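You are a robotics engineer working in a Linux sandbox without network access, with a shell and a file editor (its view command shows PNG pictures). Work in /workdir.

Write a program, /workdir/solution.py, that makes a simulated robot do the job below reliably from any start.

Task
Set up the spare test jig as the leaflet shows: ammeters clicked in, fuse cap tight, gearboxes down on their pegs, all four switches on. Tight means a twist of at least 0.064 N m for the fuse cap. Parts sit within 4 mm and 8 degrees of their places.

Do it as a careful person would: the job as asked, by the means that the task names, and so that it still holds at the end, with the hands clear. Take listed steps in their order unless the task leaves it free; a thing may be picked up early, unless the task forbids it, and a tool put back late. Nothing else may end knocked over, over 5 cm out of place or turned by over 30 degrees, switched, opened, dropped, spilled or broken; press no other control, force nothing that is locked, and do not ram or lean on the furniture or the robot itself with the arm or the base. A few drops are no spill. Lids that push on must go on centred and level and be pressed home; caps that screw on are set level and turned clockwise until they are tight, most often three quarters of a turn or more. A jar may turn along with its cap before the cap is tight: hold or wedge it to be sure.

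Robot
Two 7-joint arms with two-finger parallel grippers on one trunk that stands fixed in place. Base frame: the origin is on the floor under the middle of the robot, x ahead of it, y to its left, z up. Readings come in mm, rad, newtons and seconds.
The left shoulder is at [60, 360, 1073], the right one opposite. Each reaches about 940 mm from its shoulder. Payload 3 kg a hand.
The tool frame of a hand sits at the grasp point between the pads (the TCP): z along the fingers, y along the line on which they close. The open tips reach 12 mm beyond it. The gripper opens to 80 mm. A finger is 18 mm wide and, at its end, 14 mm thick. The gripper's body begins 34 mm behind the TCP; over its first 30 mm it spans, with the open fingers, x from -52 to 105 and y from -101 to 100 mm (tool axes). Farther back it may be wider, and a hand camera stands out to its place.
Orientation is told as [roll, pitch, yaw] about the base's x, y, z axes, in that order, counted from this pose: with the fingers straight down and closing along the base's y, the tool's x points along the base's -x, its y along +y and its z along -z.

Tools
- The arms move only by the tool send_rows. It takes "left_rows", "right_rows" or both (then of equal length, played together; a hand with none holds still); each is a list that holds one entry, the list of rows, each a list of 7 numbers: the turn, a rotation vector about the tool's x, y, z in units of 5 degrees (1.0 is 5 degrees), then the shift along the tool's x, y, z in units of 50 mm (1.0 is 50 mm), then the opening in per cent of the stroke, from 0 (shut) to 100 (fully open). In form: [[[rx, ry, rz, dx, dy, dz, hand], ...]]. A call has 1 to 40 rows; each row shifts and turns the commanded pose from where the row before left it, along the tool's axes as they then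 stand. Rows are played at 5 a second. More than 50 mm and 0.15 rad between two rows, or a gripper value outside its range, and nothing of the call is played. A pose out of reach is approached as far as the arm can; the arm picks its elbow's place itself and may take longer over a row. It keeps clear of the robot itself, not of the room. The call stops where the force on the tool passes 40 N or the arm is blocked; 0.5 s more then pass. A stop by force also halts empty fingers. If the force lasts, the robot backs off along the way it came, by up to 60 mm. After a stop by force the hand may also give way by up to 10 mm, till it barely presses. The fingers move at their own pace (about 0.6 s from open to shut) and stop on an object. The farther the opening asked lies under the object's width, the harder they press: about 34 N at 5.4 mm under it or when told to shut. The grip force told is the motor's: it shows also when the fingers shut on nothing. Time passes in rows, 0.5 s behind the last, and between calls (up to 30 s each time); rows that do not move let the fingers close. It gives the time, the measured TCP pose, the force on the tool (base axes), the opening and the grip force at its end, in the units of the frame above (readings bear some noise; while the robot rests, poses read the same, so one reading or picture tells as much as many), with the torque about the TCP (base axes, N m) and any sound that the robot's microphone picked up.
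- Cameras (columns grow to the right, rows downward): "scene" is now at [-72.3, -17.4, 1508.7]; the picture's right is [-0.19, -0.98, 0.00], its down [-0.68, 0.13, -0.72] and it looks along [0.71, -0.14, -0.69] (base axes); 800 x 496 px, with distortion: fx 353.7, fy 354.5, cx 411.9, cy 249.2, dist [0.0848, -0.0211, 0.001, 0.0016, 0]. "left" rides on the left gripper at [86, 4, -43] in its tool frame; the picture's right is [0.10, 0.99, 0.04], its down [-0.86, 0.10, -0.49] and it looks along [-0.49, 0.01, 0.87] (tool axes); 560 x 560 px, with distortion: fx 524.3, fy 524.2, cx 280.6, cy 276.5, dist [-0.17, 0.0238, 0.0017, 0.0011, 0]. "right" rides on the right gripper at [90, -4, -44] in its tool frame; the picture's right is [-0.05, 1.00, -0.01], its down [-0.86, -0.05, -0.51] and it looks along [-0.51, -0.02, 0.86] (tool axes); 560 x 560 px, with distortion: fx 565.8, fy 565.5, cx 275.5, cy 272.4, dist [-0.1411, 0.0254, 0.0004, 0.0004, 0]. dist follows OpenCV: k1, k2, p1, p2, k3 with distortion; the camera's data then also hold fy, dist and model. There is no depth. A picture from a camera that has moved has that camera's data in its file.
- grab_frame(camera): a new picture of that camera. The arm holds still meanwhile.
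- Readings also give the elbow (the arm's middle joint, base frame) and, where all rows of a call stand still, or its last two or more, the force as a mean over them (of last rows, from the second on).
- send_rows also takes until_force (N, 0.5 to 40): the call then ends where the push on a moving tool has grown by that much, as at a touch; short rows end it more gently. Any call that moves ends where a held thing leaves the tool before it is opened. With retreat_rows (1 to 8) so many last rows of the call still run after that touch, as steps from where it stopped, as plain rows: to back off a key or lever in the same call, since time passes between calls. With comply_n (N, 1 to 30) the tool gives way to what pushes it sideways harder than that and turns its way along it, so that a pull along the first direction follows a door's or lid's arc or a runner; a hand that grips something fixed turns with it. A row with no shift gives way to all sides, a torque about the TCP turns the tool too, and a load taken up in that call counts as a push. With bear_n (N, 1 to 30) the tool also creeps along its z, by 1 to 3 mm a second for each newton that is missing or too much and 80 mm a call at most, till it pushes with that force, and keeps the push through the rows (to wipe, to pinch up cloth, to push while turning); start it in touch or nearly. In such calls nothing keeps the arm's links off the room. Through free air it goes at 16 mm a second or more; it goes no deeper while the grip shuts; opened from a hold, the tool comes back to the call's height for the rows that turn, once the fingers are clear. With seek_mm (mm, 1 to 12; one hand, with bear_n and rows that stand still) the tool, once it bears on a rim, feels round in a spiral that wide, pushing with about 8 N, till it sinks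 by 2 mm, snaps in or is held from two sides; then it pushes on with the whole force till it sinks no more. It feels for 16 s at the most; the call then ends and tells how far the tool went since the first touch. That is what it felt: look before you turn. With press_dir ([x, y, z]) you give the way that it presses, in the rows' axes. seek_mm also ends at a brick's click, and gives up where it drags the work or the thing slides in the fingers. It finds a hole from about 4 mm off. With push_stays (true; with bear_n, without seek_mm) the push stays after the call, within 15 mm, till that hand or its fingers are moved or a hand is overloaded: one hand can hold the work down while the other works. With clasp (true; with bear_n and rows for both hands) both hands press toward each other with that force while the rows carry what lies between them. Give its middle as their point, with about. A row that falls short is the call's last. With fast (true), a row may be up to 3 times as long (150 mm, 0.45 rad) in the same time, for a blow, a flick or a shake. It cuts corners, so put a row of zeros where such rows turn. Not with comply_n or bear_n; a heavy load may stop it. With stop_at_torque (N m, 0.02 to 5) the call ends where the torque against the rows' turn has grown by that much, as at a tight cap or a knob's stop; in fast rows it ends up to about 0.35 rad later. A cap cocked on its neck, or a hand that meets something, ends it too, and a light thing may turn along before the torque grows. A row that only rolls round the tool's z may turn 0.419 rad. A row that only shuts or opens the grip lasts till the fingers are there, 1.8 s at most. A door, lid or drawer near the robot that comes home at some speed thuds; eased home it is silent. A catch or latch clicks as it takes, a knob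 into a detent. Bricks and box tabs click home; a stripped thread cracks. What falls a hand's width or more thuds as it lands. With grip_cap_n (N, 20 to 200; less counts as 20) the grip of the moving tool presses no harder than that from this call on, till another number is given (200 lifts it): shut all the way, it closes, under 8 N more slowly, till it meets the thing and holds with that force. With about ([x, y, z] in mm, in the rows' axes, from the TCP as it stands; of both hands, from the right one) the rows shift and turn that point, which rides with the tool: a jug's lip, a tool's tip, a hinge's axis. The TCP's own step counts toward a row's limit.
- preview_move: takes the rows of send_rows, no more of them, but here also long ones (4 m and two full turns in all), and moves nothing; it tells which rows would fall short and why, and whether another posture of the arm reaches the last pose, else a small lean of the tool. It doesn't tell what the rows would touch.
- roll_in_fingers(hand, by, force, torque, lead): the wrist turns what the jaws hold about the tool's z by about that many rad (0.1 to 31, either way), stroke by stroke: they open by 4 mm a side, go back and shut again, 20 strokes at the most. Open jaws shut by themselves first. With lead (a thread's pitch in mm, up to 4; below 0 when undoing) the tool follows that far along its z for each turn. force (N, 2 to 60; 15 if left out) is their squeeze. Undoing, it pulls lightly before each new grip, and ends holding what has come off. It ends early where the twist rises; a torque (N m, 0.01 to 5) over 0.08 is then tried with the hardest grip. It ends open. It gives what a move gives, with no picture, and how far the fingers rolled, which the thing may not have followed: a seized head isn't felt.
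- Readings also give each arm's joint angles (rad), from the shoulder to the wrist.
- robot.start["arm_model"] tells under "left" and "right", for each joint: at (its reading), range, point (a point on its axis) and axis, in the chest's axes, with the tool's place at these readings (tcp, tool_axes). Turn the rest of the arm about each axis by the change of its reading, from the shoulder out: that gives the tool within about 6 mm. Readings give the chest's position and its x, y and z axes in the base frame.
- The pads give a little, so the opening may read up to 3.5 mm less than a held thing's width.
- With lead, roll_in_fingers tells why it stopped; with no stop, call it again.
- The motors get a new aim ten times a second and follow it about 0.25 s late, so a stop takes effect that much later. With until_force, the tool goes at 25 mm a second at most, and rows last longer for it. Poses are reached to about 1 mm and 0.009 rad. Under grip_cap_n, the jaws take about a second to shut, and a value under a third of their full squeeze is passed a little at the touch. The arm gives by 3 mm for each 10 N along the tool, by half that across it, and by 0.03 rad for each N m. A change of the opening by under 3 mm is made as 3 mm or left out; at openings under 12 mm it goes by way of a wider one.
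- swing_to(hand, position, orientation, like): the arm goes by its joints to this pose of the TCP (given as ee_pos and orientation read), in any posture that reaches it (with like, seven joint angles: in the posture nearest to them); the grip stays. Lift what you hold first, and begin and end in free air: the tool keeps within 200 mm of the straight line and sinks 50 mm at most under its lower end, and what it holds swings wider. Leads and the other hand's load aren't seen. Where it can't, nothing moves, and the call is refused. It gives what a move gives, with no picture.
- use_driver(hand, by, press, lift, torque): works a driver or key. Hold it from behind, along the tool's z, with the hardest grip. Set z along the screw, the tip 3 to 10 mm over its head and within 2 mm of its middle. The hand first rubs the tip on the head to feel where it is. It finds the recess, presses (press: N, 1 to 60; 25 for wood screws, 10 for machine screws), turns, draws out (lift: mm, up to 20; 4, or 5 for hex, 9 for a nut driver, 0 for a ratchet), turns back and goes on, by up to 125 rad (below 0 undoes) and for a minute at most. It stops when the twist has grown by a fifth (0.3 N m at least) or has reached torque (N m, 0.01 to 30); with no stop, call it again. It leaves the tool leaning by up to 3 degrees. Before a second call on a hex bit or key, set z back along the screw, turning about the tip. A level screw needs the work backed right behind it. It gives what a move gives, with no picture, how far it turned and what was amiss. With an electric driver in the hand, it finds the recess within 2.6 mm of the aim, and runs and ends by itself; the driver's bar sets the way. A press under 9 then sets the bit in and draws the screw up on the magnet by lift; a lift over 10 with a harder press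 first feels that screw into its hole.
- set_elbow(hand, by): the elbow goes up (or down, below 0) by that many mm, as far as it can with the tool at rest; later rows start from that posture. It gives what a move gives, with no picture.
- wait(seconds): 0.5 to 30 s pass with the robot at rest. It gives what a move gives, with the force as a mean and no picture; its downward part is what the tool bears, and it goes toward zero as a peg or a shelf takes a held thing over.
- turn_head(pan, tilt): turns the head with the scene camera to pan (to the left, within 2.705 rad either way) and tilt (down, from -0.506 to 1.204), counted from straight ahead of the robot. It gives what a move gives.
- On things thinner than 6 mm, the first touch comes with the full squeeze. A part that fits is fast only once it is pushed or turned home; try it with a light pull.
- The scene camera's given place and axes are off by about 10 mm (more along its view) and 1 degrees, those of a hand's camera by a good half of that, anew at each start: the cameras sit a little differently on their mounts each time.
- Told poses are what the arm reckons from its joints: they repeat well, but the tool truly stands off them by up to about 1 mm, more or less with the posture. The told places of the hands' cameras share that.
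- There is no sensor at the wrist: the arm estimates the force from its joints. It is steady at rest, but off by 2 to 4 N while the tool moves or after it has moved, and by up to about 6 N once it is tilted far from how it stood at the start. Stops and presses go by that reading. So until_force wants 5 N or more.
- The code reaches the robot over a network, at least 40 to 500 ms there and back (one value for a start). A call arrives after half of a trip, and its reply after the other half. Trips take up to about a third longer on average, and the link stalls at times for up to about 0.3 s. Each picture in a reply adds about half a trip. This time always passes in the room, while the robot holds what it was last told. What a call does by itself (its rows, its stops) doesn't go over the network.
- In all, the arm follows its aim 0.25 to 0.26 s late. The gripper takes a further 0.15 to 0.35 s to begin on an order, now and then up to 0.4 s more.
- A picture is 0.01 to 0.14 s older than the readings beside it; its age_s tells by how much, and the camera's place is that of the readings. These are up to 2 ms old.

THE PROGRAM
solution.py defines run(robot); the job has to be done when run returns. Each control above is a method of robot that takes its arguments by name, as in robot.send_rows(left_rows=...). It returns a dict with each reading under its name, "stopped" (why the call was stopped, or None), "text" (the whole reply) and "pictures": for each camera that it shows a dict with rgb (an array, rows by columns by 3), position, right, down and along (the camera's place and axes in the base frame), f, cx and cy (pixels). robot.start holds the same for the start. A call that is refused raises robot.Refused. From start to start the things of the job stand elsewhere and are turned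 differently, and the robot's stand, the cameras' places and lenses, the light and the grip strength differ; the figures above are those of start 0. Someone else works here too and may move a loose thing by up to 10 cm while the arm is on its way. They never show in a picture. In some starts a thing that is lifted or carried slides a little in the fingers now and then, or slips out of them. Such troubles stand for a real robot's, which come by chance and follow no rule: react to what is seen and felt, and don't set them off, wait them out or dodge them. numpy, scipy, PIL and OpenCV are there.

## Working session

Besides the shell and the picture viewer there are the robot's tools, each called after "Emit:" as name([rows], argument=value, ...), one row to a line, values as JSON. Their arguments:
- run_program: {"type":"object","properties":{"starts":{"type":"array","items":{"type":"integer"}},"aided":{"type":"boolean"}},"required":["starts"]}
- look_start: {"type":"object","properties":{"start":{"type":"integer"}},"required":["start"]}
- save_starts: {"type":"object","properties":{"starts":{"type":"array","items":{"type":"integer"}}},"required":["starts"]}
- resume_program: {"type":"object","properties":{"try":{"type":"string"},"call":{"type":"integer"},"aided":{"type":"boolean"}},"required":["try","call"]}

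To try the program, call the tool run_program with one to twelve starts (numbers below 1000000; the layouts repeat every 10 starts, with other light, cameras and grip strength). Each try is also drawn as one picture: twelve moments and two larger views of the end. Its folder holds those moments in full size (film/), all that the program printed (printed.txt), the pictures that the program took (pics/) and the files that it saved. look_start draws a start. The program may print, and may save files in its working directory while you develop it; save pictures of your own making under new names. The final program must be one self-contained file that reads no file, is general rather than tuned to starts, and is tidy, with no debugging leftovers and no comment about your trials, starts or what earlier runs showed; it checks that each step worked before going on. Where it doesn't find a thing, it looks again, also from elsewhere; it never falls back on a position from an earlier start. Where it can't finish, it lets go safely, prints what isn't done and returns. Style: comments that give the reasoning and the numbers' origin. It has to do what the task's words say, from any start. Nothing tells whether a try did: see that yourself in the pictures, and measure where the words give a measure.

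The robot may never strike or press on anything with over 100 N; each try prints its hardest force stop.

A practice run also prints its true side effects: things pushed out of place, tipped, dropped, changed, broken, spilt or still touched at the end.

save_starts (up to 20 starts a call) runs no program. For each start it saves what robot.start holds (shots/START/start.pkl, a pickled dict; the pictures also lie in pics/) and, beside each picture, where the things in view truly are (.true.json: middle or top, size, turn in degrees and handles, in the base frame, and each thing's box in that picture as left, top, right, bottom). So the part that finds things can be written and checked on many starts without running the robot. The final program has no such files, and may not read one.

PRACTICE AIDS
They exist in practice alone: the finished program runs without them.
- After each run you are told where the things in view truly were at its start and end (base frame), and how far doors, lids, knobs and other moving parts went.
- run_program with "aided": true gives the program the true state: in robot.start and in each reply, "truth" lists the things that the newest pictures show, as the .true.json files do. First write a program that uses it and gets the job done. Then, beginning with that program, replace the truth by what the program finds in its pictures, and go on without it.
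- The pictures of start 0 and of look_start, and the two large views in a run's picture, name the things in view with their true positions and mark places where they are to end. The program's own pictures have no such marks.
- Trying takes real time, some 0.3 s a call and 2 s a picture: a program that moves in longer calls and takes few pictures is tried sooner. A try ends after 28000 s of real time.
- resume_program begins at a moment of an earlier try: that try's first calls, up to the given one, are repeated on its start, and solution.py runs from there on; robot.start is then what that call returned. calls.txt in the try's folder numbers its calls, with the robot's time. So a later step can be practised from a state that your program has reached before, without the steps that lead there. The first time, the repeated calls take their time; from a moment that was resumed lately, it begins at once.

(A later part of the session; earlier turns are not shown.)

```bash
cd /workdir && cat src/70_moving.py
```

```text
# ---------------------------------------------------------------------------
# Getting a part from where it lies into a hand that can seat it.
# ---------------------------------------------------------------------------

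# On the scale of Hand.effort, where 2 or 3 is easy.
HANDOVER_COST, SHOVE_COST, PUT_DOWN_COST = 4.0, 14.0, 22.0


def come_and_go(tools):
    """For each working pose: itself, the pose drawn back along the fingers, and the pose lifted."""
    return np.stack([tools, tools @ shift(-STAND_OFF * EZ), shift(STAND_OFF * EZ) @ tools], -3)


def can_pass(giving, taking):
    """For each pair of grasps: whether both hands have room on the part, also with open fingers."""
    fits = angle_between(giving.poses[:, None, :3, 2], taking.poses[:, :3, 2]) > 75
    i, j = np.nonzero(fits)
    between = inverse(giving.poses[i]) @ taking.poses[j]
    room = finger_boxes(taking.openings[j]).at(between).gap(finger_boxes(giving.openings[i]), 4) > 3
    body = HAND_BODY + CAMERA_CASE.at(USUAL_MOUNT).grown(8)
    room[room] = (finger_boxes(taking.openings[j[room]]) + body).at(between[room]).gap(
        finger_boxes(giving.openings[i[room]]) + body, 5) > 4
    fits[i, j] = room
    return fits


class Prospects:
    """What it still costs to seat a part of one kind, for each hand and grasp, by way of handovers."""

    def __init__(self, cell, kind):
        self.cell, self.kind = cell, kind
        grasps = kind.grasps
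        direct = {hand: self.seating(hand, grasps).min((0, 1)) + grasps.costs for hand in cell.hands}
        # Grasps worth passing to: the best that seat the part, and a spread of others in between.
        best = {hand: np.argsort(direct[hand])[:60] for hand in cell.hands}
        self.takes = {hand: grasps[best[hand]] for hand in cell.hands}
        self.values = {hand: direct[hand][best[hand]] for hand in cell.hands}
        spread = np.argsort(grasps.costs + kind.rng.uniform(0, 3, len(grasps)))[:150 if kind.passable else None]
        via = {hand: self.passing(hand, grasps[spread]).min(1) + grasps.costs[spread] for hand in cell.hands}
        self.takes = {hand: grasps[np.r_[best[hand], spread]] for hand in cell.hands}
        self.values = {hand: np.r_[self.values[hand], np.minimum(via[hand], direct[hand][spread])] for hand in cell.hands}

    def seating(self, hand, grasps):
        """The effort of seating with these grasps, by open seat, spin and grasp."""
        kind, obstacles = self.kind, self.cell.obstacles()
        spun, seats = grasps.spun(kind.spins), kind.seats(self.cell.jig)
        costs = [hand.effort(come_and_go(seats[seat] @ spun.poses), spun.openings, obstacles)[0]
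                 for seat in self.cell.open_seats(kind)]
        return np.reshape(costs, (-1, len(kind.spins), len(grasps))) + kind.awkwardness(grasps)

    def passing(self, hand, grasps):
        """The cost from each of these grasps on, if the other hand takes over with each of its own."""
        fits = can_pass(grasps, self.takes[hand.other]) if self.kind.passable else np.zeros((len(grasps), 1), bool)
        return np.where(fits, HANDOVER_COST + self.values[hand.other], np.inf)

    def onward(self, hand, grasps):
        laying = PUT_DOWN_COST + np.minimum(self.kind.ways_down(grasps)[2].min(0), 30)
        return np.min([self.seating(hand, grasps).min((0, 1)), self.passing(hand, grasps).min(1), laying], 0)

    def anew(self, poses):
        """The cost of picking the part up again from each of these poses and seating it."""
        costs, obstacles = np.full(len(poses), PUT_DOWN_COST + 8), self.cell.obstacles()
        for hand in self.cell.hands:
            takes, values = self.takes[hand].spun(self.kind.spins), np.tile(self.values[hand], len(self.kind.spins))
            i, j = np.nonzero((poses[:, 2, :3] @ takes.poses[:, :3, 2].T < -0.5) & np.isfinite(values)
                              & (abs(poses[:, 2, :3] @ takes.poses[:, :3, 1].T) < 0.1)
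                              & (poses[:, 2] @ takes.poses[:, :, 3].T > self.cell.jig.bench + 13))
            efforts = hand.effort(come_and_go(poses[i] @ takes.poses[j]), takes.openings[j], obstacles)[0]
            np.minimum.at(costs, i, efforts + values[j])
        return costs


def last_look(hand, part):
    """Make sure from close by that the part is still there: it may be moved while the arm is on its way."""
    kind, view = part.kind, hand.snap()
    T, matches = fit_pose(kind.shape, part.T, [view], (3, 2, 1), hand.cell.hiders(part), trust(part.T, 0.35, 0.4))
    share, worth = agreement(matches, 0.9)
    note("  last look", share, worth, kind.difference(T, part.T))  #DEV
    show("last", [view], [(kind.shape, T)])  #DEV
    if worth > 10 and (share < 0.4 or kind.difference(T, part.T) > 3.5):
        raise Setback(f"the {kind.name} isn't where it was")
    part.T = T


def see_load(hand, views, loyalty=0.0):
    """Measure how the part sits in the fingers; it may have turned as they shut, or slid since.

    The views are the other hand's. The hand's own camera sees too little of the part to search
    with, but it fixes the depth that they leave open. Another hold than the expected one has to fit
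    better by `loyalty`. Gives whether the pictures bear the measure out.
    """
    hand.check_load()
    part, kind, tool, own = hand.load, hand.load.kind, hand.tool, hand.snap()
    expected, hiders, fingers = tool @ hand.load_pose, hand.cell.hiders(), finger_boxes(hand.width).at(tool)
    pinch = Boxes.spanning([(-8, 8, -1, 1, -9, 11)]).at(tool)

    def doubt(poses):
        boxes = kind.boxes.at(poses)
        return (np.minimum(kind.difference(poses, expected), 25) / 400
                + np.maximum(abs(boxes.gap(fingers)) - 3, 0) / 50 + np.maximum(boxes.gap(pinch), 0) / 12)

    def refined(T):
        for reaches in ((5, 4, 3), (3, 2, 1.2)):
            T, matches = fit_pose(kind.shape, T, views + [own], reaches, hiders, trust(T, 1, 2))
        return T, agreement(matches, 1.0)[0] - doubt(T[None])[0]

    T, share = refined(expected)
    note("  load", len(views), share, kind.difference(T, expected))  #DEV
    # Where that is in doubt, first slides from the expected hold are tried, then all holds of this width.
    misfit = abs(kind.grasps.widths - hand.width)
    for enough, holds, count, wobble in ((0.65 + (kind.difference(T, expected) > 3), hand.load_pose[None], 4000, 0.15),
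                                         (0.6, inverse(kind.grasps.poses[misfit < misfit.min() + 3]), 30000, 0.02)):
        if share < enough:
            slides = kind.rng.normal(size=(count, 6)) * [7, 1, 7, wobble, 0.4, wobble] * kind.rng.uniform(0.2, 1.5, (count, 1))
            searched = narrow_in(kind, nudged(tool, slides) @ kind.rng.choice(holds, count), views, hiders, doubt, 12)
            other_T, other_share = refined(searched[0])
            if other_share > share + loyalty * (share > 0.42):
                T, share = other_T, other_share
            note("    searched", share, searched[1], kind.difference(T, expected))  #DEV
    show("load", views + [own], [(kind.shape, T)])  #DEV
    clear = share > 0.42 + min(kind.difference(T, expected), 5) / 60
    if clear:
        hand.load_pose = inverse(tool) @ T
    part.T = tool @ hand.load_pose
    return clear


def side_view(hand, part, unlike=()):
    """A list with this hand's picture of a part that the other hand works on; empty if it gets none."""
    away = part.middle - hand.arm.shoulder
    view = hand.look_at(part.middle, 160 + 1.6 * part.kind.size,
                        np.degrees(np.arctan2(away[1], away[0])) - 20 * hand.arm.side, 25, unlike, part)
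    return [view] if view else []


def measure_load(hand, loyalty=0.0):
    """The other hand looks at the load from two sides, and from more as long as it isn't clear how it sits."""
    part = hand.load
    part.T = hand.tool @ hand.load_pose
    views = side_view(hand.other, part)
    for _ in range(3):
        views += side_view(hand.other, part, views)
        if views and see_load(hand, views, loyalty):
            return
    raise Setback(f"it isn't clear how the {part.kind.name} sits in the fingers")


def tightness(hands, obstacles, tools, openings):
    """Like Hand.effort, for the better hand, but it goes on growing where a pose can't be taken."""
    near = obstacles.near(tools[:, :3, 3].mean(0), 260)
    cost = squeeze(np.max([hand.arm.slack(tools) for hand in hands], 0), 4, 10)
    for T in (tools, tools @ shift(-STAND_OFF * EZ)):
        cost += squeeze(finger_boxes(openings).at(T).gap(near, 5), 1.3, 5) + squeeze(USUAL_BODY.at(T).gap(near, 15), 4, 15)
    arm_cost, hopeful = np.full(len(tools), 40.0), cost < 30
    for hand in hands:
        q, strain = hand.arm.solve(tools[hopeful])
        strain += squeeze(hand.arm.link_boxes(q).gap(obstacles), 12, 40)
        arm_cost[hopeful] = np.minimum(arm_cost[hopeful], strain)
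    return cost + arm_cost


class Pick:
    """The best way to pick a part up: hand, grasp, posture and cost; the cost is inf if there is none."""

    def __init__(self, cell, part, prospects=None, also=Boxes(), makeshift=False):
        self.part, self.cost, self.effort = part, np.inf, np.inf
        kind, obstacles = part.kind, cell.obstacles(part) + also
        if kind.boxes.at(shift(np.outer((12, 25), EZ)) @ part.T).gap(cell.things(part)).min() < -7:
            return  # something lies on it
        grasps = (kind.makeshifts(part.T, partial(tightness, cell.hands, obstacles)) if makeshift
                  else kind.grasps.spun(kind.spins))
        for hand in cell.hands:
            costs, postures = hand.effort(come_and_go(part.T @ grasps.entries), grasps.openings, obstacles)
            costs += grasps.costs + part.grudge(part.T @ grasps.entries)
            order = np.argsort(costs)
            if not makeshift:  # of grasps that differ only by a spin, the easiest will do
                order = first_of_each(order, order % len(kind.grasps))
            best = order[np.isfinite(costs[order])][:240]
            if len(best):
                totals = costs[best] + (0.7 * prospects.onward(hand, grasps[best]) if prospects else 0)
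                if totals.min() < self.cost:
                    k = best[totals.argmin()]
                    self.cost, self.effort, self.hand = totals.min(), costs[k], hand
                    self.grasp, self.posture = grasps[k], postures[k]

    def carry_out(self):
        hand, part, grasp = self.hand, self.part, self.grasp
        note("PICK", part.kind.name, jig_xy(hand.cell, part), hand.name, self.cost, self.effort, grasp.entries[:3, 1:].T, grasp.widths, grasp.openings)  #DEV
        part.failed_tools.append(part.T @ grasp.entries)
        hand.grip(grasp.openings)
        hand.travel(part.T @ grasp.entries @ shift(-STAND_OFF * EZ), self.posture)
        last_look(hand, part)
        hand.reach_in(part.T @ grasp.entries)
        hand.take(part, grasp)
        hand.lift_clear()
        hand.check_load()
        part.failed_tools.pop()


def unease(cell, kind, poses):
    """How badly a part would lie at these poses: far off, or near the bench's edges."""
    middles = apply(poses, kind.centre)
    x, y, _ = np.moveaxis(apply(inverse(cell.jig.T), middles), -1, 0)
    far = np.min([norm((middles - hand.arm.shoulder)[..., :2], axis=-1) for hand in cell.hands], 0)
    return np.maximum(far - 680, 0) / 25 + np.maximum(60 - y, 0) / 15 + np.maximum(abs(x) - 480, 0) / 10


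class Shove:
    """The best way to slide a part into the open, pushed from behind or drawn by its top.

    It is done with the shut tips, or with one finger of the open hand, which reaches farther sideways.
    """

    WAYS, LENGTHS = apply(turn(EZ, np.arange(0, 360, 3)), EX), np.arange(0, 161, 10.0)

    def __init__(self, cell, part, also=Boxes()):
        self.cell, self.part, self.effort = cell, part, np.inf
        self.obstacles = cell.obstacles(part) + also
        kind = part.kind
        T = max(part.T @ kind.spins, key=lambda T: T[2, 1])
        on_bench = kind.lowest(T) < cell.jig.bench + 3
        self.gains = self.slide_gains(on_bench)
        self.spots, normals = apply(T, kind.skin[0]), kind.skin[1] @ T[:3, :3].T
        from_middle = (self.spots - part.middle) * [1, 1, 0] / kind.size
        self.off_line = abs(np.cross(EZ, self.WAYS) @ from_middle.T)
        # Pressed onto the holder or the tray, a part would take them along.
        self.on_top = (normals[:, 2] > 0.93) & (norm(from_middle, axis=1) < 0.6) & on_bench
        self.facing = np.where(self.on_top[:, None], EZ, normals)
        behind = (self.WAYS @ normals.T < -0.8) & (self.off_line < 0.4) & kind.passable
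        self.touches = np.argwhere((self.on_top | behind) & (self.gains.max(1) > 1)[:, None])
        for hand in cell.hands:
            if len(self.touches) and norm(part.middle - hand.arm.shoulder) < 1030:
                self.try_with(hand)

    def slide_gains(self, on_bench):
        """How much better the part lies after a slide, by way and length; 0 where it would run into something."""
        cell, part, kind = self.cell, self.part, self.part.kind
        around = cell.hiders(part) + (cell.tray.grown([-5, -5, 30]) if on_bench else Boxes())
        poses = shift(self.WAYS[:, None] * self.LENGTHS[:, None]) @ part.T
        gaps = kind.boxes.at(poses).gap(around, 60)
        costs = unease(cell, kind, poses) - 1.5 * np.sqrt(np.maximum(gaps, 0)) + self.LENGTHS / 200
        free = np.minimum.accumulate(gaps, 1) > np.minimum(gaps[:, :1], 2) - 3
        if kind.roll:  # it would roll away sideways
            free[abs(self.WAYS @ part.T[:3, 2]) < 0.9] = False
        return np.where(free, costs[:, :1] - costs, 0)

    def strokes(self, stems, changes):
        """For touches and fingers (stems) with leans, yaw and length (changes): path, opening and cost.

        A path comes to 3 mm short of the spot with the tip's leading face, edge or corner, and then slides it.
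        """
        (way, spot), finger = self.touches[stems // 3].T, stems % 3 - 1
        length, facing = np.round(changes[:, 3]).astype(int), self.facing[spot]
        tools = pose(rotation(changes[:, :3] * [1, 1, 0])) @ turn(EZ, changes[:, 2]) @ pose(TOOL_DOWN)
        toward, halves = -(facing[:, None] @ tools[:, :3, :3])[:, 0], [9, 14, 11.5] - np.outer(7 * abs(finger), EY)
        leading = np.clip(toward / 0.3, -1, 1) * halves
        back = (abs(toward) * halves - toward * leading).sum(1, keepdims=True)
        tools = shift(self.spots[spot] + back * facing) @ tools @ shift(-leading - np.outer(finger * (STROKE / 2 + 7), EY))
        track = np.linspace(0, self.WAYS[way] * self.LENGTHS[length, None], 6, axis=1)
        costs = (2 * (self.gains.max() - self.gains[way, length]) + 20 * (self.gains[way, length] < 0.3)
                 + 3 * ~self.on_top[spot] + 4 * self.off_line[way, spot] + 3 * norm(changes[:, :2], axis=1) + abs(finger))
        paths = np.concatenate([come_and_go(shift(3 * facing) @ tools), shift(track) @ tools[:, None]], 1)
        return paths, STROKE * abs(finger), costs

    def try_with(self, hand):
        rng, own = self.part.kind.rng, self.part.kind.boxes.at(self.part.T)

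        def clearance(paths, openings):
            return np.min([(finger_boxes(openings) + hand.body).at(paths[:, 0] @ shift(-back * EZ)).gap(own, 3)
                           for back in (0, 15, 35)], 0)

        def cost_of(stems, changes):
            paths, openings, costs = self.strokes(stems, changes)
            return (costs + squeeze(clearance(paths, openings), 1.2, 2.5)
                    + np.max([tightness([hand], self.obstacles, paths[:, k], openings) for k in (3, 5, 6, 8)], 0))

        low, high = np.array([(-0.9, 0.9), (-0.9, 0.9), (-200, 200), (1, len(self.LENGTHS) - 1)]).T
        stems, changes = evolve(rng, rng.integers(3 * len(self.touches), size=9000), rng.uniform(low, high, (9000, 4)),
                                low, high, cost_of)
        paths, openings, costs = self.strokes(stems, changes)
        efforts, postures = hand.effort(paths, openings, self.obstacles)
        efforts += np.where(clearance(paths, openings) > 1, SHOVE_COST + costs + self.part.grudge(paths[:, 0]), np.inf)
        k = efforts.argmin()
        if efforts[k] < self.effort:
            self.effort, self.hand, self.posture, self.opening = efforts[k], hand, postures[k], openings[k]
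            self.path, self.by_top = inverse(self.part.T) @ paths[k], self.on_top[self.touches[stems[k] // 3, 1]]

    def carry_out(self):
        hand, part = self.hand, self.part
        note("SHOVE", part.kind.name, jig_xy(hand.cell, part), hand.name, self.effort, (part.T @ (self.path[-1] - self.path[3]))[:3, 3], self.by_top, self.opening, (part.T @ self.path[0])[:3, 2])  #DEV
        part.failed_tools.append(part.T @ self.path[0])
        hand.grip(self.opening)
        hand.travel(part.T @ self.path[1], self.posture)
        last_look(hand, part)
        path = part.T @ self.path
        hand.reach_in(path[0])
        if self.by_top:  # the rubber tips hold better on the part than the part does on the bench
            hand.glide(shift(-12 * EZ) @ hand.tool, step=2, until_force=6)
            track = shift((hand.tool - path[3])[:3, 3]) @ path[3:]
            hand.glide(hand.tool, *track, step=6.5, bear_n=6, press_dir=hand.downward)
        else:
            hand.glide(*path[3:], step=4, until_force=14)
        part.T = shift((hand.tool - path[3])[:3, 3] * [1, 1, 0]) @ part.T
        hand.lift_clear()


def best_way(cell, part, prospects=None, also=Boxes()):
    """A neat pick if there is an easy one; else the least awkward of that, a makeshift pick and a shove."""
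    way = Pick(cell, part, prospects, also)
    if way.effort > 9:
        way = min(way, Pick(cell, part, prospects, also, makeshift=True), key=lambda pick: pick.cost)
    if way.effort > SHOVE_COST + 4:
        way = min(way, Shove(cell, part, also), key=lambda way: way.effort)
    return way


def fetch(cell, parts):
    """Pick up the easiest of these parts, or slide it to where it can be picked up."""
    efforts = [Pick(cell, part).effort + 3 * part.tries for part in parts]
    if min(efforts) > 9:
        efforts = [min(best_way(cell, part).effort, 60) + 3 * part.tries for part in parts]
    part = parts[np.argmin(efforts)]
    part.tries += 1
    cell.inspect(part)
    if part in cell.parts:
        way = best_way(cell, part, Prospects(cell, part.kind))
        if not np.isfinite(way.effort):
            raise Setback(f"no way to get at the {part.kind.name}")
        way.carry_out()


def meeting_pose(giver, take):
    """A pose for the part, low over the bench, at which both arms are at ease: (pose, postures) or None."""
    cell, taker, kind = giver.cell, giver.other, giver.load.kind
    count = 6000
    places = apply(cell.jig.T, kind.rng.uniform([-450, 70, 150], [450, 190, 330], (count, 3)))
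    poses = pose(Rotation.random(count, random_state=kind.rng).as_matrix(), places) @ shift(-kind.centre)
    gives, takes = poses @ inverse(giver.load_pose), poses @ take.poses
    keep = np.nonzero((giver.arm.slack(gives) > 25) & (taker.arm.slack(takes) > 25))[0]
    obstacles = cell.obstacles().grown(15)
    cost, q_give = giver.effort(come_and_go(gives[keep]), giver.width, obstacles)
    more, q_take = taker.effort(come_and_go(takes[keep]), take.openings, obstacles)
    cost += more + (places[keep, 2] - cell.jig.bench) / 100 + 0.1 * ((q_give - giver.joints) ** 2).sum(1)
    cost[kind.boxes.at(poses[keep]).gap(obstacles) < 15] = np.inf
    for k in np.argsort(cost)[:40]:
        hands = [hand.body.at(T[keep[k]]) for hand, T in ((giver, gives), (taker, takes))]
        links = [giver.arm.link_boxes(q_give[k]), taker.arm.link_boxes(q_take[k])]
        if np.isfinite(cost[k]) and min(links[0].gap(hands[1] + links[1]), links[1].gap(hands[0])) > 30:
            note("  meeting", apply(inverse(cell.jig.T), places[keep[k]]), cost[k])  #DEV
            return poses[keep[k]], q_give[k], q_take[k]
    return None


def hand_over(giver, take, meeting):
    taker, part = giver.other, giver.load
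    T, q_give, q_take = meeting
    note("HANDOVER to", taker.name, take.poses[:3, 1:].T, take.widths)  #DEV
    giver.travel(T @ inverse(giver.load_pose), q_give)
    taker.grip(take.openings)
    taker.travel(T @ take.poses @ shift(-(STAND_OFF + 35) * EZ), q_take)
    if not see_load(giver, [taker.snap()]):
        measure_load(giver)
        raise Setback(f"the {part.kind.name} needed a closer look")
    tool = part.T @ take.poses
    giving = (finger_boxes(giver.width + 8) + giver.body).at(giver.tool)
    if apart(part.T, T)[1] > 15 or taker.boxes().at(tool).gap(giving) < 0.5:
        raise Setback(f"the {part.kind.name} has slid too far for this handover")
    taker.reach_in(tool)
    taker.take(part, take, tolerance=3.5)
    giver.let_go()
    taker.check_load()


def put_down(hand, prospects=None):
    """Lay the load on a free spot of the bench, so that it is easy to take anew."""
    cell, part, kind, count = hand.cell, hand.load, hand.load.kind, 5000
    rng, obstacles = kind.rng, cell.obstacles()
    stands, tools, way_costs = kind.ways_down(hand.grasp)
    ways = rng.choice(np.argsort(way_costs[:, 0])[:8], count)
    places = apply(cell.jig.T, rng.uniform([-540, 20, 0], [540, 330, 0], (count, 3)))
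    spots = shift(places) @ turn(EZ, rng.uniform(0, 360, count))
    poses, lying = spots @ tools[ways, 0] @ hand.load_pose, spots @ stands[ways]
    rolled = shift(np.multiply.outer([0, -kind.roll, kind.roll], np.cross(lying[:, :3, 2], EZ))) @ poses
    gaps = kind.boxes.at(rolled).gap(cell.hiders() + cell.tray + cell.seat_boxes(cell.ammeter).grown(60), 50)
    costs, postures = hand.effort(come_and_go(spots @ tools[ways, 0]), hand.width + 10, obstacles)
    costs += (unease(cell, kind, rolled).max(0) + (50 - gaps.mean(0)) ** 2 / 200 + np.where(gaps[0] > 5, 0, np.inf)
              + 2 * way_costs[ways, 0])
    best = np.argsort(costs)[:60]
    if prospects:
        costs[best] += prospects.anew(lying[best])
    k = best[costs[best].argmin()]
    if not np.isfinite(costs[k]):
        raise Setback(f"no place to put the {kind.name} down")
    note("PUT DOWN", apply(inverse(cell.jig.T), poses[k, :3, 3]), poses[k, 2, :3], costs[k], gaps[:, k])  #DEV
    hand.travel(shift(STAND_OFF * EZ) @ poses[k] @ inverse(hand.load_pose), postures[k])
    with suppress(Setback):  # even a part that can't be made out has to go down somehow
        measure_load(hand)
    hand.check_load()
    tool = poses[k] @ inverse(hand.load_pose)
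    if (finger_boxes(hand.width) + hand.body).at(shift(3 * EZ) @ tool).gap(obstacles) < 0:
        raise Setback(f"the {kind.name} has slid in the fingers")
    hand.glide(shift(30 * EZ) @ tool, shift(-8 * EZ) @ tool, step=4, step_angle=0.06, until_force=6)
    part.T, part.handlings, part.failed_tools = hand.tool @ hand.load_pose, 0, []
    hand.let_go()
```

```bash
cd /workdir && cat src/00_head.py src/10_geometry.py src/20_arm.py src/90_main.py
```

```text
"""Set up the run-in jig: ammeters, fuse cap, gearboxes, switches, in the leaflet's order."""

from contextlib import suppress
from functools import partial

import cv2
import numpy as np
from numpy.linalg import norm
from scipy.optimize import least_squares
from scipy.sparse.csgraph import dijkstra
from scipy.spatial import ConvexHull
from scipy.spatial.transform import Rotation


# ---------------------------------------------------------------------------
# Geometry. A pose is a 4 x 4 matrix in mm; most helpers also take stacks.
# ---------------------------------------------------------------------------

EX, EY, EZ = np.eye(3)


def unit(v):
    v = np.asarray(v, float)
    return v / np.maximum(norm(v, axis=-1, keepdims=True), 1e-9)


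def angle_between(a, b):
    return np.degrees(np.arccos(np.clip((unit(a) * unit(b)).sum(-1), -1, 1)))


def pose(R=np.eye(3), p=(0, 0, 0)):
    R, p = np.asarray(R, float), np.asarray(p, float)
    T = np.zeros(np.broadcast_shapes(R.shape[:-2], p.shape[:-1]) + (4, 4))
    T[..., :3, :3], T[..., :3, 3], T[..., 3, 3] = R, p, 1
    return T


def shift(p):
    return pose(p=p)


def rotation(vector):
    vector = np.array(vector, float)
    return Rotation.from_rotvec(vector.reshape(-1, 3)).as_matrix().reshape(vector.shape + (3,))


def rotation_vector(R):
    return Rotation.from_matrix(R[..., :3, :3]).as_rotvec()


def turn(axis, degrees, about=(0, 0, 0)):
    R = rotation(np.radians(degrees)[..., None] * unit(axis))
    about = np.asarray(about, float)
    return pose(R, about - (R @ about[..., None])[..., 0])


def frame(z, x, p=(0, 0, 0)):
    """The pose with this z axis and with its x axis as near to x as can be."""
    z = unit(z)
    y = unit(np.cross(z, x))
    return pose(np.stack(np.broadcast_arrays(np.cross(y, z), y, z), -1), p)


def inverse(T):
    Rt = np.swapaxes(T[..., :3, :3], -1, -2)
    return pose(Rt, -(Rt @ T[..., :3, 3:])[..., 0])


def apply(T, points):
    """Points (3 or n x 3) carried by one pose or by a stack of poses."""
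    points = np.asarray(points, float)
    if points.ndim == 1:
        return T[..., :3, :3] @ points + T[..., :3, 3]
    return points @ np.swapaxes(T[..., :3, :3], -1, -2) + T[..., None, :3, 3]


def nudged(T, step):
    """T shifted by step[:3] (mm) and turned by step[3:] (rad) in its own axes."""
    return T @ pose(rotation(step[..., 3:6]), step[..., :3])


def apart(A, B):
    """Distance (mm) and angle (degrees) between poses."""
    cosine = ((A[..., :3, :3] * B[..., :3, :3]).sum((-1, -2)) - 1) / 2
    return norm(A[..., :3, 3] - B[..., :3, 3], axis=-1), np.degrees(np.arccos(np.clip(cosine, -1, 1)))


def grid(*axes):
    """All combinations of the given values, as one flat array per axis."""
    return [a.ravel() for a in np.meshgrid(*[np.asarray(a, float) for a in axes], indexing="ij")]


def first_of_each(items, groups):
    """The items that come first in their group, in their order."""
    return items[np.sort(np.unique(groups, return_index=True)[1])]


def evolve(rng, stems, changes, low, high, cost_of):
    """Improve the changes (rows between low and high) to numbered stems by rounds of random steps.

    The best of each stem lives on, so that the outcome stays varied. Gives the best stems and their changes.
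    """
    for spread, keep in ((0.2, 400), (0.12, 250), (0.08, 160), (0.05, 160), (0.03, 160), (0.015, 160), (0, 160)):
        order = np.argsort(cost_of(stems, changes))
        best = first_of_each(order, stems[order])[:keep]
        steps = rng.normal(size=(4000 // len(best) if spread else 1, len(best), len(low))) * spread * (high - low)
        steps *= rng.random(steps.shape) < 0.5
        steps[0] = 0
        stems, changes = np.tile(stems[best], len(steps)), np.clip(changes[best] + steps, low, high).reshape(-1, len(low))
    return stems, changes


class Boxes:
    """Oriented boxes: poses (... x n x 4 x 4) and half sizes (n x 3)."""

    def __init__(self, poses=np.zeros((0, 4, 4)), halves=np.zeros((0, 3))):
        self.poses, self.halves = poses, halves

    @staticmethod
    def spanning(spans, scale=1.0):
        """Boxes from rows of (x0, x1, y0, y1, z0, z1)."""
        spans = np.array(spans, float).reshape(-1, 3, 2) * scale
        return Boxes(shift(spans.mean(2)), np.ptp(spans, axis=2) / 2)

    def at(self, T):
        return Boxes(T[..., None, :, :] @ self.poses, self.halves)

    def grown(self, margin):
        return Boxes(self.poses, self.halves + margin)

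    def lowest(self, T):
        """The height of the boxes' lowest corner when they are carried by T."""
        up = (T[..., None, 2:3, :] @ self.poses)[..., 0, :]
        return (up[..., 3] - (abs(up[..., :3]) * self.halves).sum(-1)).min(-1)

    def distances(self, point):
        return norm(np.maximum(abs(apply(inverse(self.poses), point)) - self.halves, 0), axis=1)

    def contain(self, points):
        flat, inside = np.float32(points.reshape(-1, 3).T), False
        for T, half in zip(np.float32(inverse(self.poses)), np.float32(self.halves)):
            inside = inside | (abs(T[:3, :3] @ flat + T[:3, 3:]) < half[:, None]).all(0)
        return inside.reshape(points.shape[:-1])

    def near(self, point, distance):
        keep = self.distances(point) < distance
        return Boxes(self.poses[keep], self.halves[keep])

    def without(self, point):
        """All boxes but those that hold the point."""
        keep = self.distances(point) > 0
        return Boxes(self.poses[keep], self.halves[keep])

    def __add__(self, other):
        lead = np.broadcast_shapes(self.poses.shape[:-3], other.poses.shape[:-3])
        both = [np.broadcast_to(b.poses, lead + b.poses.shape[-3:]) for b in (self, other)]
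        return Boxes(np.concatenate(both, -3), np.concatenate([self.halves, other.halves]))

    def screen(self, eye, points):
        """Which points lie in or behind a box, seen from the eye."""
        hidden = np.zeros(len(points), bool)
        if not len(points):
            return hidden
        rays, to_boxes = points - eye, self.poses[:, :3, 3] - eye
        middle, distances, radii = unit(rays.mean(0)), norm(to_boxes, axis=1), norm(self.halves, axis=1)
        cone = angle_between(rays, middle).max() + np.degrees(np.arcsin(np.minimum(radii / distances, 1)))
        near = (distances < radii) | (angle_between(to_boxes, middle) < cone)
        for T, half in zip(self.poses[near], self.halves[near, :, None]):
            origin, steps = ((eye - T[:3, 3]) @ T[:3, :3])[:, None], T[:3, :3].T @ rays.T + 1e-9
            a, b = (-half - origin) / steps, (half - origin) / steps
            enter, leave = np.minimum(a, b).max(0), np.maximum(a, b).min(0)
            hidden |= (enter < leave) & (enter < 1) & (enter > 0)
        return hidden

    def gap(self, other, enough=40.0):
        """Least gap to the other boxes by separating axes (below 0: overlap), capped at `enough`."""
        lead = np.broadcast_shapes(self.poses.shape[:-3], other.poses.shape[:-3])
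        count = int(np.prod(lead))
        out = np.full(count, float(enough))
        if count and len(self.halves) and len(other.halves):
            A, B = (np.broadcast_to(b.poses, lead + b.poses.shape[-3:]).reshape(count, -1, 4, 4)
                    for b in (self, other))
            radii = norm(self.halves, axis=1)
            for j, b in enumerate(other.halves):
                centres = (A[:, :, :3, 3] - B[:, j, None, :3, 3]) @ B[:, j, :3, :3]
                outside = norm(np.maximum(abs(centres) - b, 0), axis=-1)
                k, i = np.nonzero(outside - radii < np.maximum(out, 0)[:, None])
                if len(k):
                    R = np.swapaxes(B[k, j, :3, :3], 1, 2) @ A[k, i, :3, :3]
                    np.minimum.at(out, k, self._separation(R, centres[k, i], self.halves[i], b))
        return out.reshape(lead)

    @staticmethod
    def _separation(R, t, a, b):
        """Boxes of half sizes a at (R, t) against the box b at the origin."""
        size = abs(R)
        best = np.maximum((abs(t) - b - (size * a[:, None]).sum(2)).max(1),
                          (abs((t[:, :, None] * R).sum(1)) - a - b @ size).max(1))
        m, n = [1, 2, 0], [2, 0, 1]
        for i, (j, k) in enumerate(zip(m, n)):
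            room = (abs(t[:, k, None] * R[:, j] - t[:, j, None] * R[:, k]) - b[j] * size[:, k] - b[k] * size[:, j]
                    - a[:, m] * size[:, i][:, n] - a[:, n] * size[:, i][:, m])
            length = np.hypot(R[:, j], R[:, k])
            best = np.maximum(best, np.where(length > 0.05, room / np.maximum(length, 0.05), -np.inf).max(1))
        return best


# ---------------------------------------------------------------------------
# Arms: kinematics and shape.
# ---------------------------------------------------------------------------

# Links with all joints at zero, from robot.start["arm_model"].
UPPER_ARM = np.array([82.5, 0, 316])
FOREARM = np.array([-82.5, 0, 384])
WRIST_TO_TCP = np.array([-88.0, 0, 207])
STRETCH = norm(UPPER_ARM) + norm(FOREARM)
TOOL_DOWN = np.diag([-1.0, 1, -1])  # the tool's axes at roll = pitch = yaw = 0
STROKE = 80.0

# The last link and the round wrist joint (z along the tool, x toward the joint), and the forearm from that joint on.
WRIST_LINKS = Boxes.spanning([(-44, 44, -44, 44, -290, -140), (40, 138, -55, 55, -237, -177), (40, 118, -55, 55, -257, -157)])
FOREARM_LINK = Boxes.spanning([(-95, 95, -50, 50, -25, 400)])
# The hand in tool axes, from the task's figures and from pictures of one hand taken by the other:
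# palm (front and rear half), the box on its back, the camera's stalk, and the flange.
HAND_BODY = Boxes.spanning([(-20, 20, -101, 101, -64, -34), (-27, 27, -104, 104, -120, -64),
                            (-52, -18, -17, 17, -84, -39), (20, 90, -9, 9, -102, -64),
                            (-45, 52, -88, 88, -145, -105)])
CAMERA_CASE = Boxes.spanning([(-15, 15, -15, 15, -33, 0)])  # in the camera's own axes
USUAL_MOUNT = frame([-0.5, 0, 0.87], EY, [88, 0, -44])  # for planning; each start's own is read from its pictures
USUAL_BODY = HAND_BODY + CAMERA_CASE.at(USUAL_MOUNT)
# Each finger, when shut: a tip 14 mm thick, and a shank that steps out to 26 mm.
FINGER = Boxes.spanning([(-9, 9, 0, 14, -8, 11.5), (-10, 10, 2, 20, -15, -8), (-11, 11, 6, 26, -36, -15)])
TIP_TRACK = Boxes.spanning([(-9, 9, 0, 14, -60, 11.5)])  # what a tip sweeps on its way in
# The pad's middle, 16 x 18 mm, and spots spread evenly over it.
PAD_AREA, PAD_SPOTS = 16 * 18, np.array([(k * 0.618 % 1 * 16 - 8, 0, (k + 0.5) * 18 / 48 - 8) for k in range(48)])


def finger_boxes(opening, finger=FINGER):
    aside = shift(np.multiply.outer(opening, EY / 2))
    return finger.at(aside) + finger.at(turn(EZ, 180) @ aside)


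def axis_rotation(axis, angle):
    R = np.zeros(np.shape(angle) + (3, 3))
    i, j = (axis + 1) % 3, (axis + 2) % 3
    R[..., axis, axis] = 1
    R[..., i, i] = R[..., j, j] = np.cos(angle)
    R[..., j, i] = np.sin(angle)
    R[..., i, j] = -R[..., j, i]
    return R


class Kinematics:
    """Joints turn about z, y, z, y, z, y, z in turn; the left arm's z joints count the other way."""

    def __init__(self, model, chest):
        self.shoulder = np.add(model["point"][0], chest)
        self.side = np.sign(self.shoulder[1])
        self.signs = np.where(np.arange(7) % 2, 1, model["axis"][0][2]).round()
        self.low, self.high = np.array(model["range"]).T

    def forward(self, q):
        """Tool pose, elbow and wrist point for joint angles (... x 7)."""
        a = np.moveaxis(np.asarray(q) * self.signs, -1, 0)
        R = axis_rotation(2, a[0]) @ axis_rotation(1, a[1]) @ axis_rotation(2, a[2])
        elbow = self.shoulder + R @ UPPER_ARM
        R = R @ axis_rotation(1, a[3])
        wrist = elbow + R @ FOREARM
        R = R @ axis_rotation(2, a[4]) @ axis_rotation(1, a[5])
        return pose(R @ axis_rotation(2, a[6]), wrist + R @ WRIST_TO_TCP), elbow, wrist

    def link_boxes(self, q):
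        T, elbow, wrist = self.forward(q)
        wrist_frame = frame(T[..., :3, 2], wrist - T[..., :3, 3], T[..., :3, 3])
        forearm_frame = frame(elbow - wrist, wrist_frame[..., :3, 1], wrist)
        return WRIST_LINKS.at(wrist_frame) + FOREARM_LINK.at(forearm_frame)

    def slack(self, T):
        """How far (mm) the arm stays from its full stretch at these poses, at best."""
        x, y, z = np.moveaxis(apply(inverse(T), self.shoulder), -1, 0)
        return STRETCH - np.hypot(np.hypot(x, y) + WRIST_TO_TCP[0], z + WRIST_TO_TCP[2])

    def solve(self, T, near=None, pull=0.15):
        """The easiest posture for each pose (n x 4 x 4) and its strain; inf where there is none.

        The last joint is sampled, and the other six follow in closed form. Strain grows near the
        joint limits, near full stretch and with a low or inward elbow; about 3 is comfortable.
        """
        T = np.asarray(T).reshape(-1, 4, 4)
        best, strain = np.zeros((len(T), 7)), np.full(len(T), np.inf)
        last = np.linspace(self.low[6] + 0.06, self.high[6] - 0.06, 64) * self.signs[6]
        to_shoulder = ((self.shoulder - T[:, :3, 3])[:, None] @ T[:, :3, :3])[:, 0]
        u = np.einsum("kij,nj->nki", axis_rotation(2, last), to_shoulder) + WRIST_TO_TCP
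        span = norm(u, axis=-1)
        a, b = norm(UPPER_ARM), norm(FOREARM)
        straight = np.arctan2(UPPER_ARM[0], UPPER_ARM[2]) - np.arctan2(FOREARM[0], FOREARM[2])
        q4 = straight + np.arccos(np.clip((span ** 2 - a * a - b * b) / (2 * a * b), -1, 1))
        vx = -(UPPER_ARM[0] * np.cos(q4) - UPPER_ARM[2] * np.sin(q4) + FOREARM[0])
        vz = -(UPPER_ARM[0] * np.sin(q4) + UPPER_ARM[2] * np.cos(q4) + FOREARM[2])
        ratio = vz / np.hypot(u[..., 0], u[..., 2])
        n, k = (np.tile(i, 2) for i in np.nonzero((span < STRETCH - 2) & (abs(ratio) < 1)))
        if not len(n):
            return best, strain
        u, q4, span, q7 = u[n, k], q4[n, k], span[n, k], last[k]
        branch = np.repeat([1, -1], len(n) // 2)
        q6 = np.arctan2(-u[:, 0], u[:, 2]) + branch * np.arccos(ratio[n, k])
        q5 = np.arctan2(0, vx[n, k]) - np.arctan2(u[:, 1], u[:, 0] * np.cos(q6) + u[:, 2] * np.sin(q6))
        R = (T[n, :3, :3] @ axis_rotation(2, -q7) @ axis_rotation(1, -q6) @ axis_rotation(2, -q5)
             @ axis_rotation(1, -q4))
        elbow = R @ UPPER_ARM
        base = ((np.maximum(260 - elbow[:, 2], 0) / 150) ** 2 + 40 / (STRETCH - span + 2)
                + (np.maximum(-self.side * elbow[:, 1] - 0.6 * np.maximum(elbow[:, 0], 0) - 60, 0) / 50) ** 2)
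        base[elbow[:, 2] < -110] = np.inf
        for flip in (1, -1):
            q = np.stack([np.arctan2(flip * R[:, 1, 2], flip * R[:, 0, 2]),
                          flip * np.arccos(np.clip(R[:, 2, 2], -1, 1)),
                          np.arctan2(flip * R[:, 2, 1], -flip * R[:, 2, 0]), q4, q5, q6, q7], 1) * self.signs
            q[:, :6] = (q[:, :6] + np.pi) % (2 * np.pi) - np.pi
            margin = np.minimum(q - self.low, self.high - q)
            cost = base + (0.25 / np.maximum(margin, 0.01)).sum(1) + q ** 2 @ [0.15, 0, 0.15, 0, 0.4, 0, 0]
            if near is not None:
                cost += pull * ((q - np.broadcast_to(near, best.shape)[n]) ** 2).sum(1)
            cost[margin.min(1) < 0.05] = np.inf
            np.minimum.at(strain, n, cost)
            won = np.isfinite(cost) & (cost == strain[n])
            best[n[won]] = q[won]
        return best, strain

    def strain(self, T):
        return self.solve(T)[1].reshape(np.shape(T)[:-2])



# ---------------------------------------------------------------------------
# The job.
# ---------------------------------------------------------------------------

def look_over(cell):
    """Survey the bench; where that fails, twice more from other sides."""
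    for swerve in (0, 20):
        with suppress(Setback):
            return cell.survey(swerve)
    return cell.survey(-20)


def check_over(cell):
    """Before the power goes on, every part is looked at once more, and set right if it has been disturbed."""
    views = []
    for hand in cell.hands:
        hand.other.park()
        views += cell.tour(hand, JIG_STOPS)
    for part in cell.parts:
        check_seat(cell, part, best_views(views, part.middle, 0.7 * part.kind.size, cell.hiders(part)))
    install(cell, cell.ammeter)
    if cell.open_seats(cell.cap):
        fit_cap(cell)
    install(cell, cell.gearbox)


def stand_back(cell):
    """Put down whatever is still held, and take both hands away from the bench."""
    for _ in range(4):
        for hand in cell.hands:
            with suppress(Setback):
                if hand.load:
                    put_down(hand)
                hand.park()


def run(robot):
    cell = Cell(robot)
    steps = [("finding the jig and its parts", lambda: look_over(cell)),
             ("clicking the ammeters in", lambda: install(cell, cell.ammeter)),
             ("screwing the fuse cap tight", lambda: fit_cap(cell)),
             ("setting the gearboxes on their pegs", lambda: install(cell, cell.gearbox)),
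             ("checking the parts over", lambda: check_over(cell)),
             ("switching on", lambda: switch_on(cell))]
    try:
        while steps:
            steps[0][1]()
            steps.pop(0)
    except Setback as setback:
        print(f"Giving up: {setback}. Not done: {', '.join(name for name, _ in steps)}.")
    finally:
        stand_back(cell)
```

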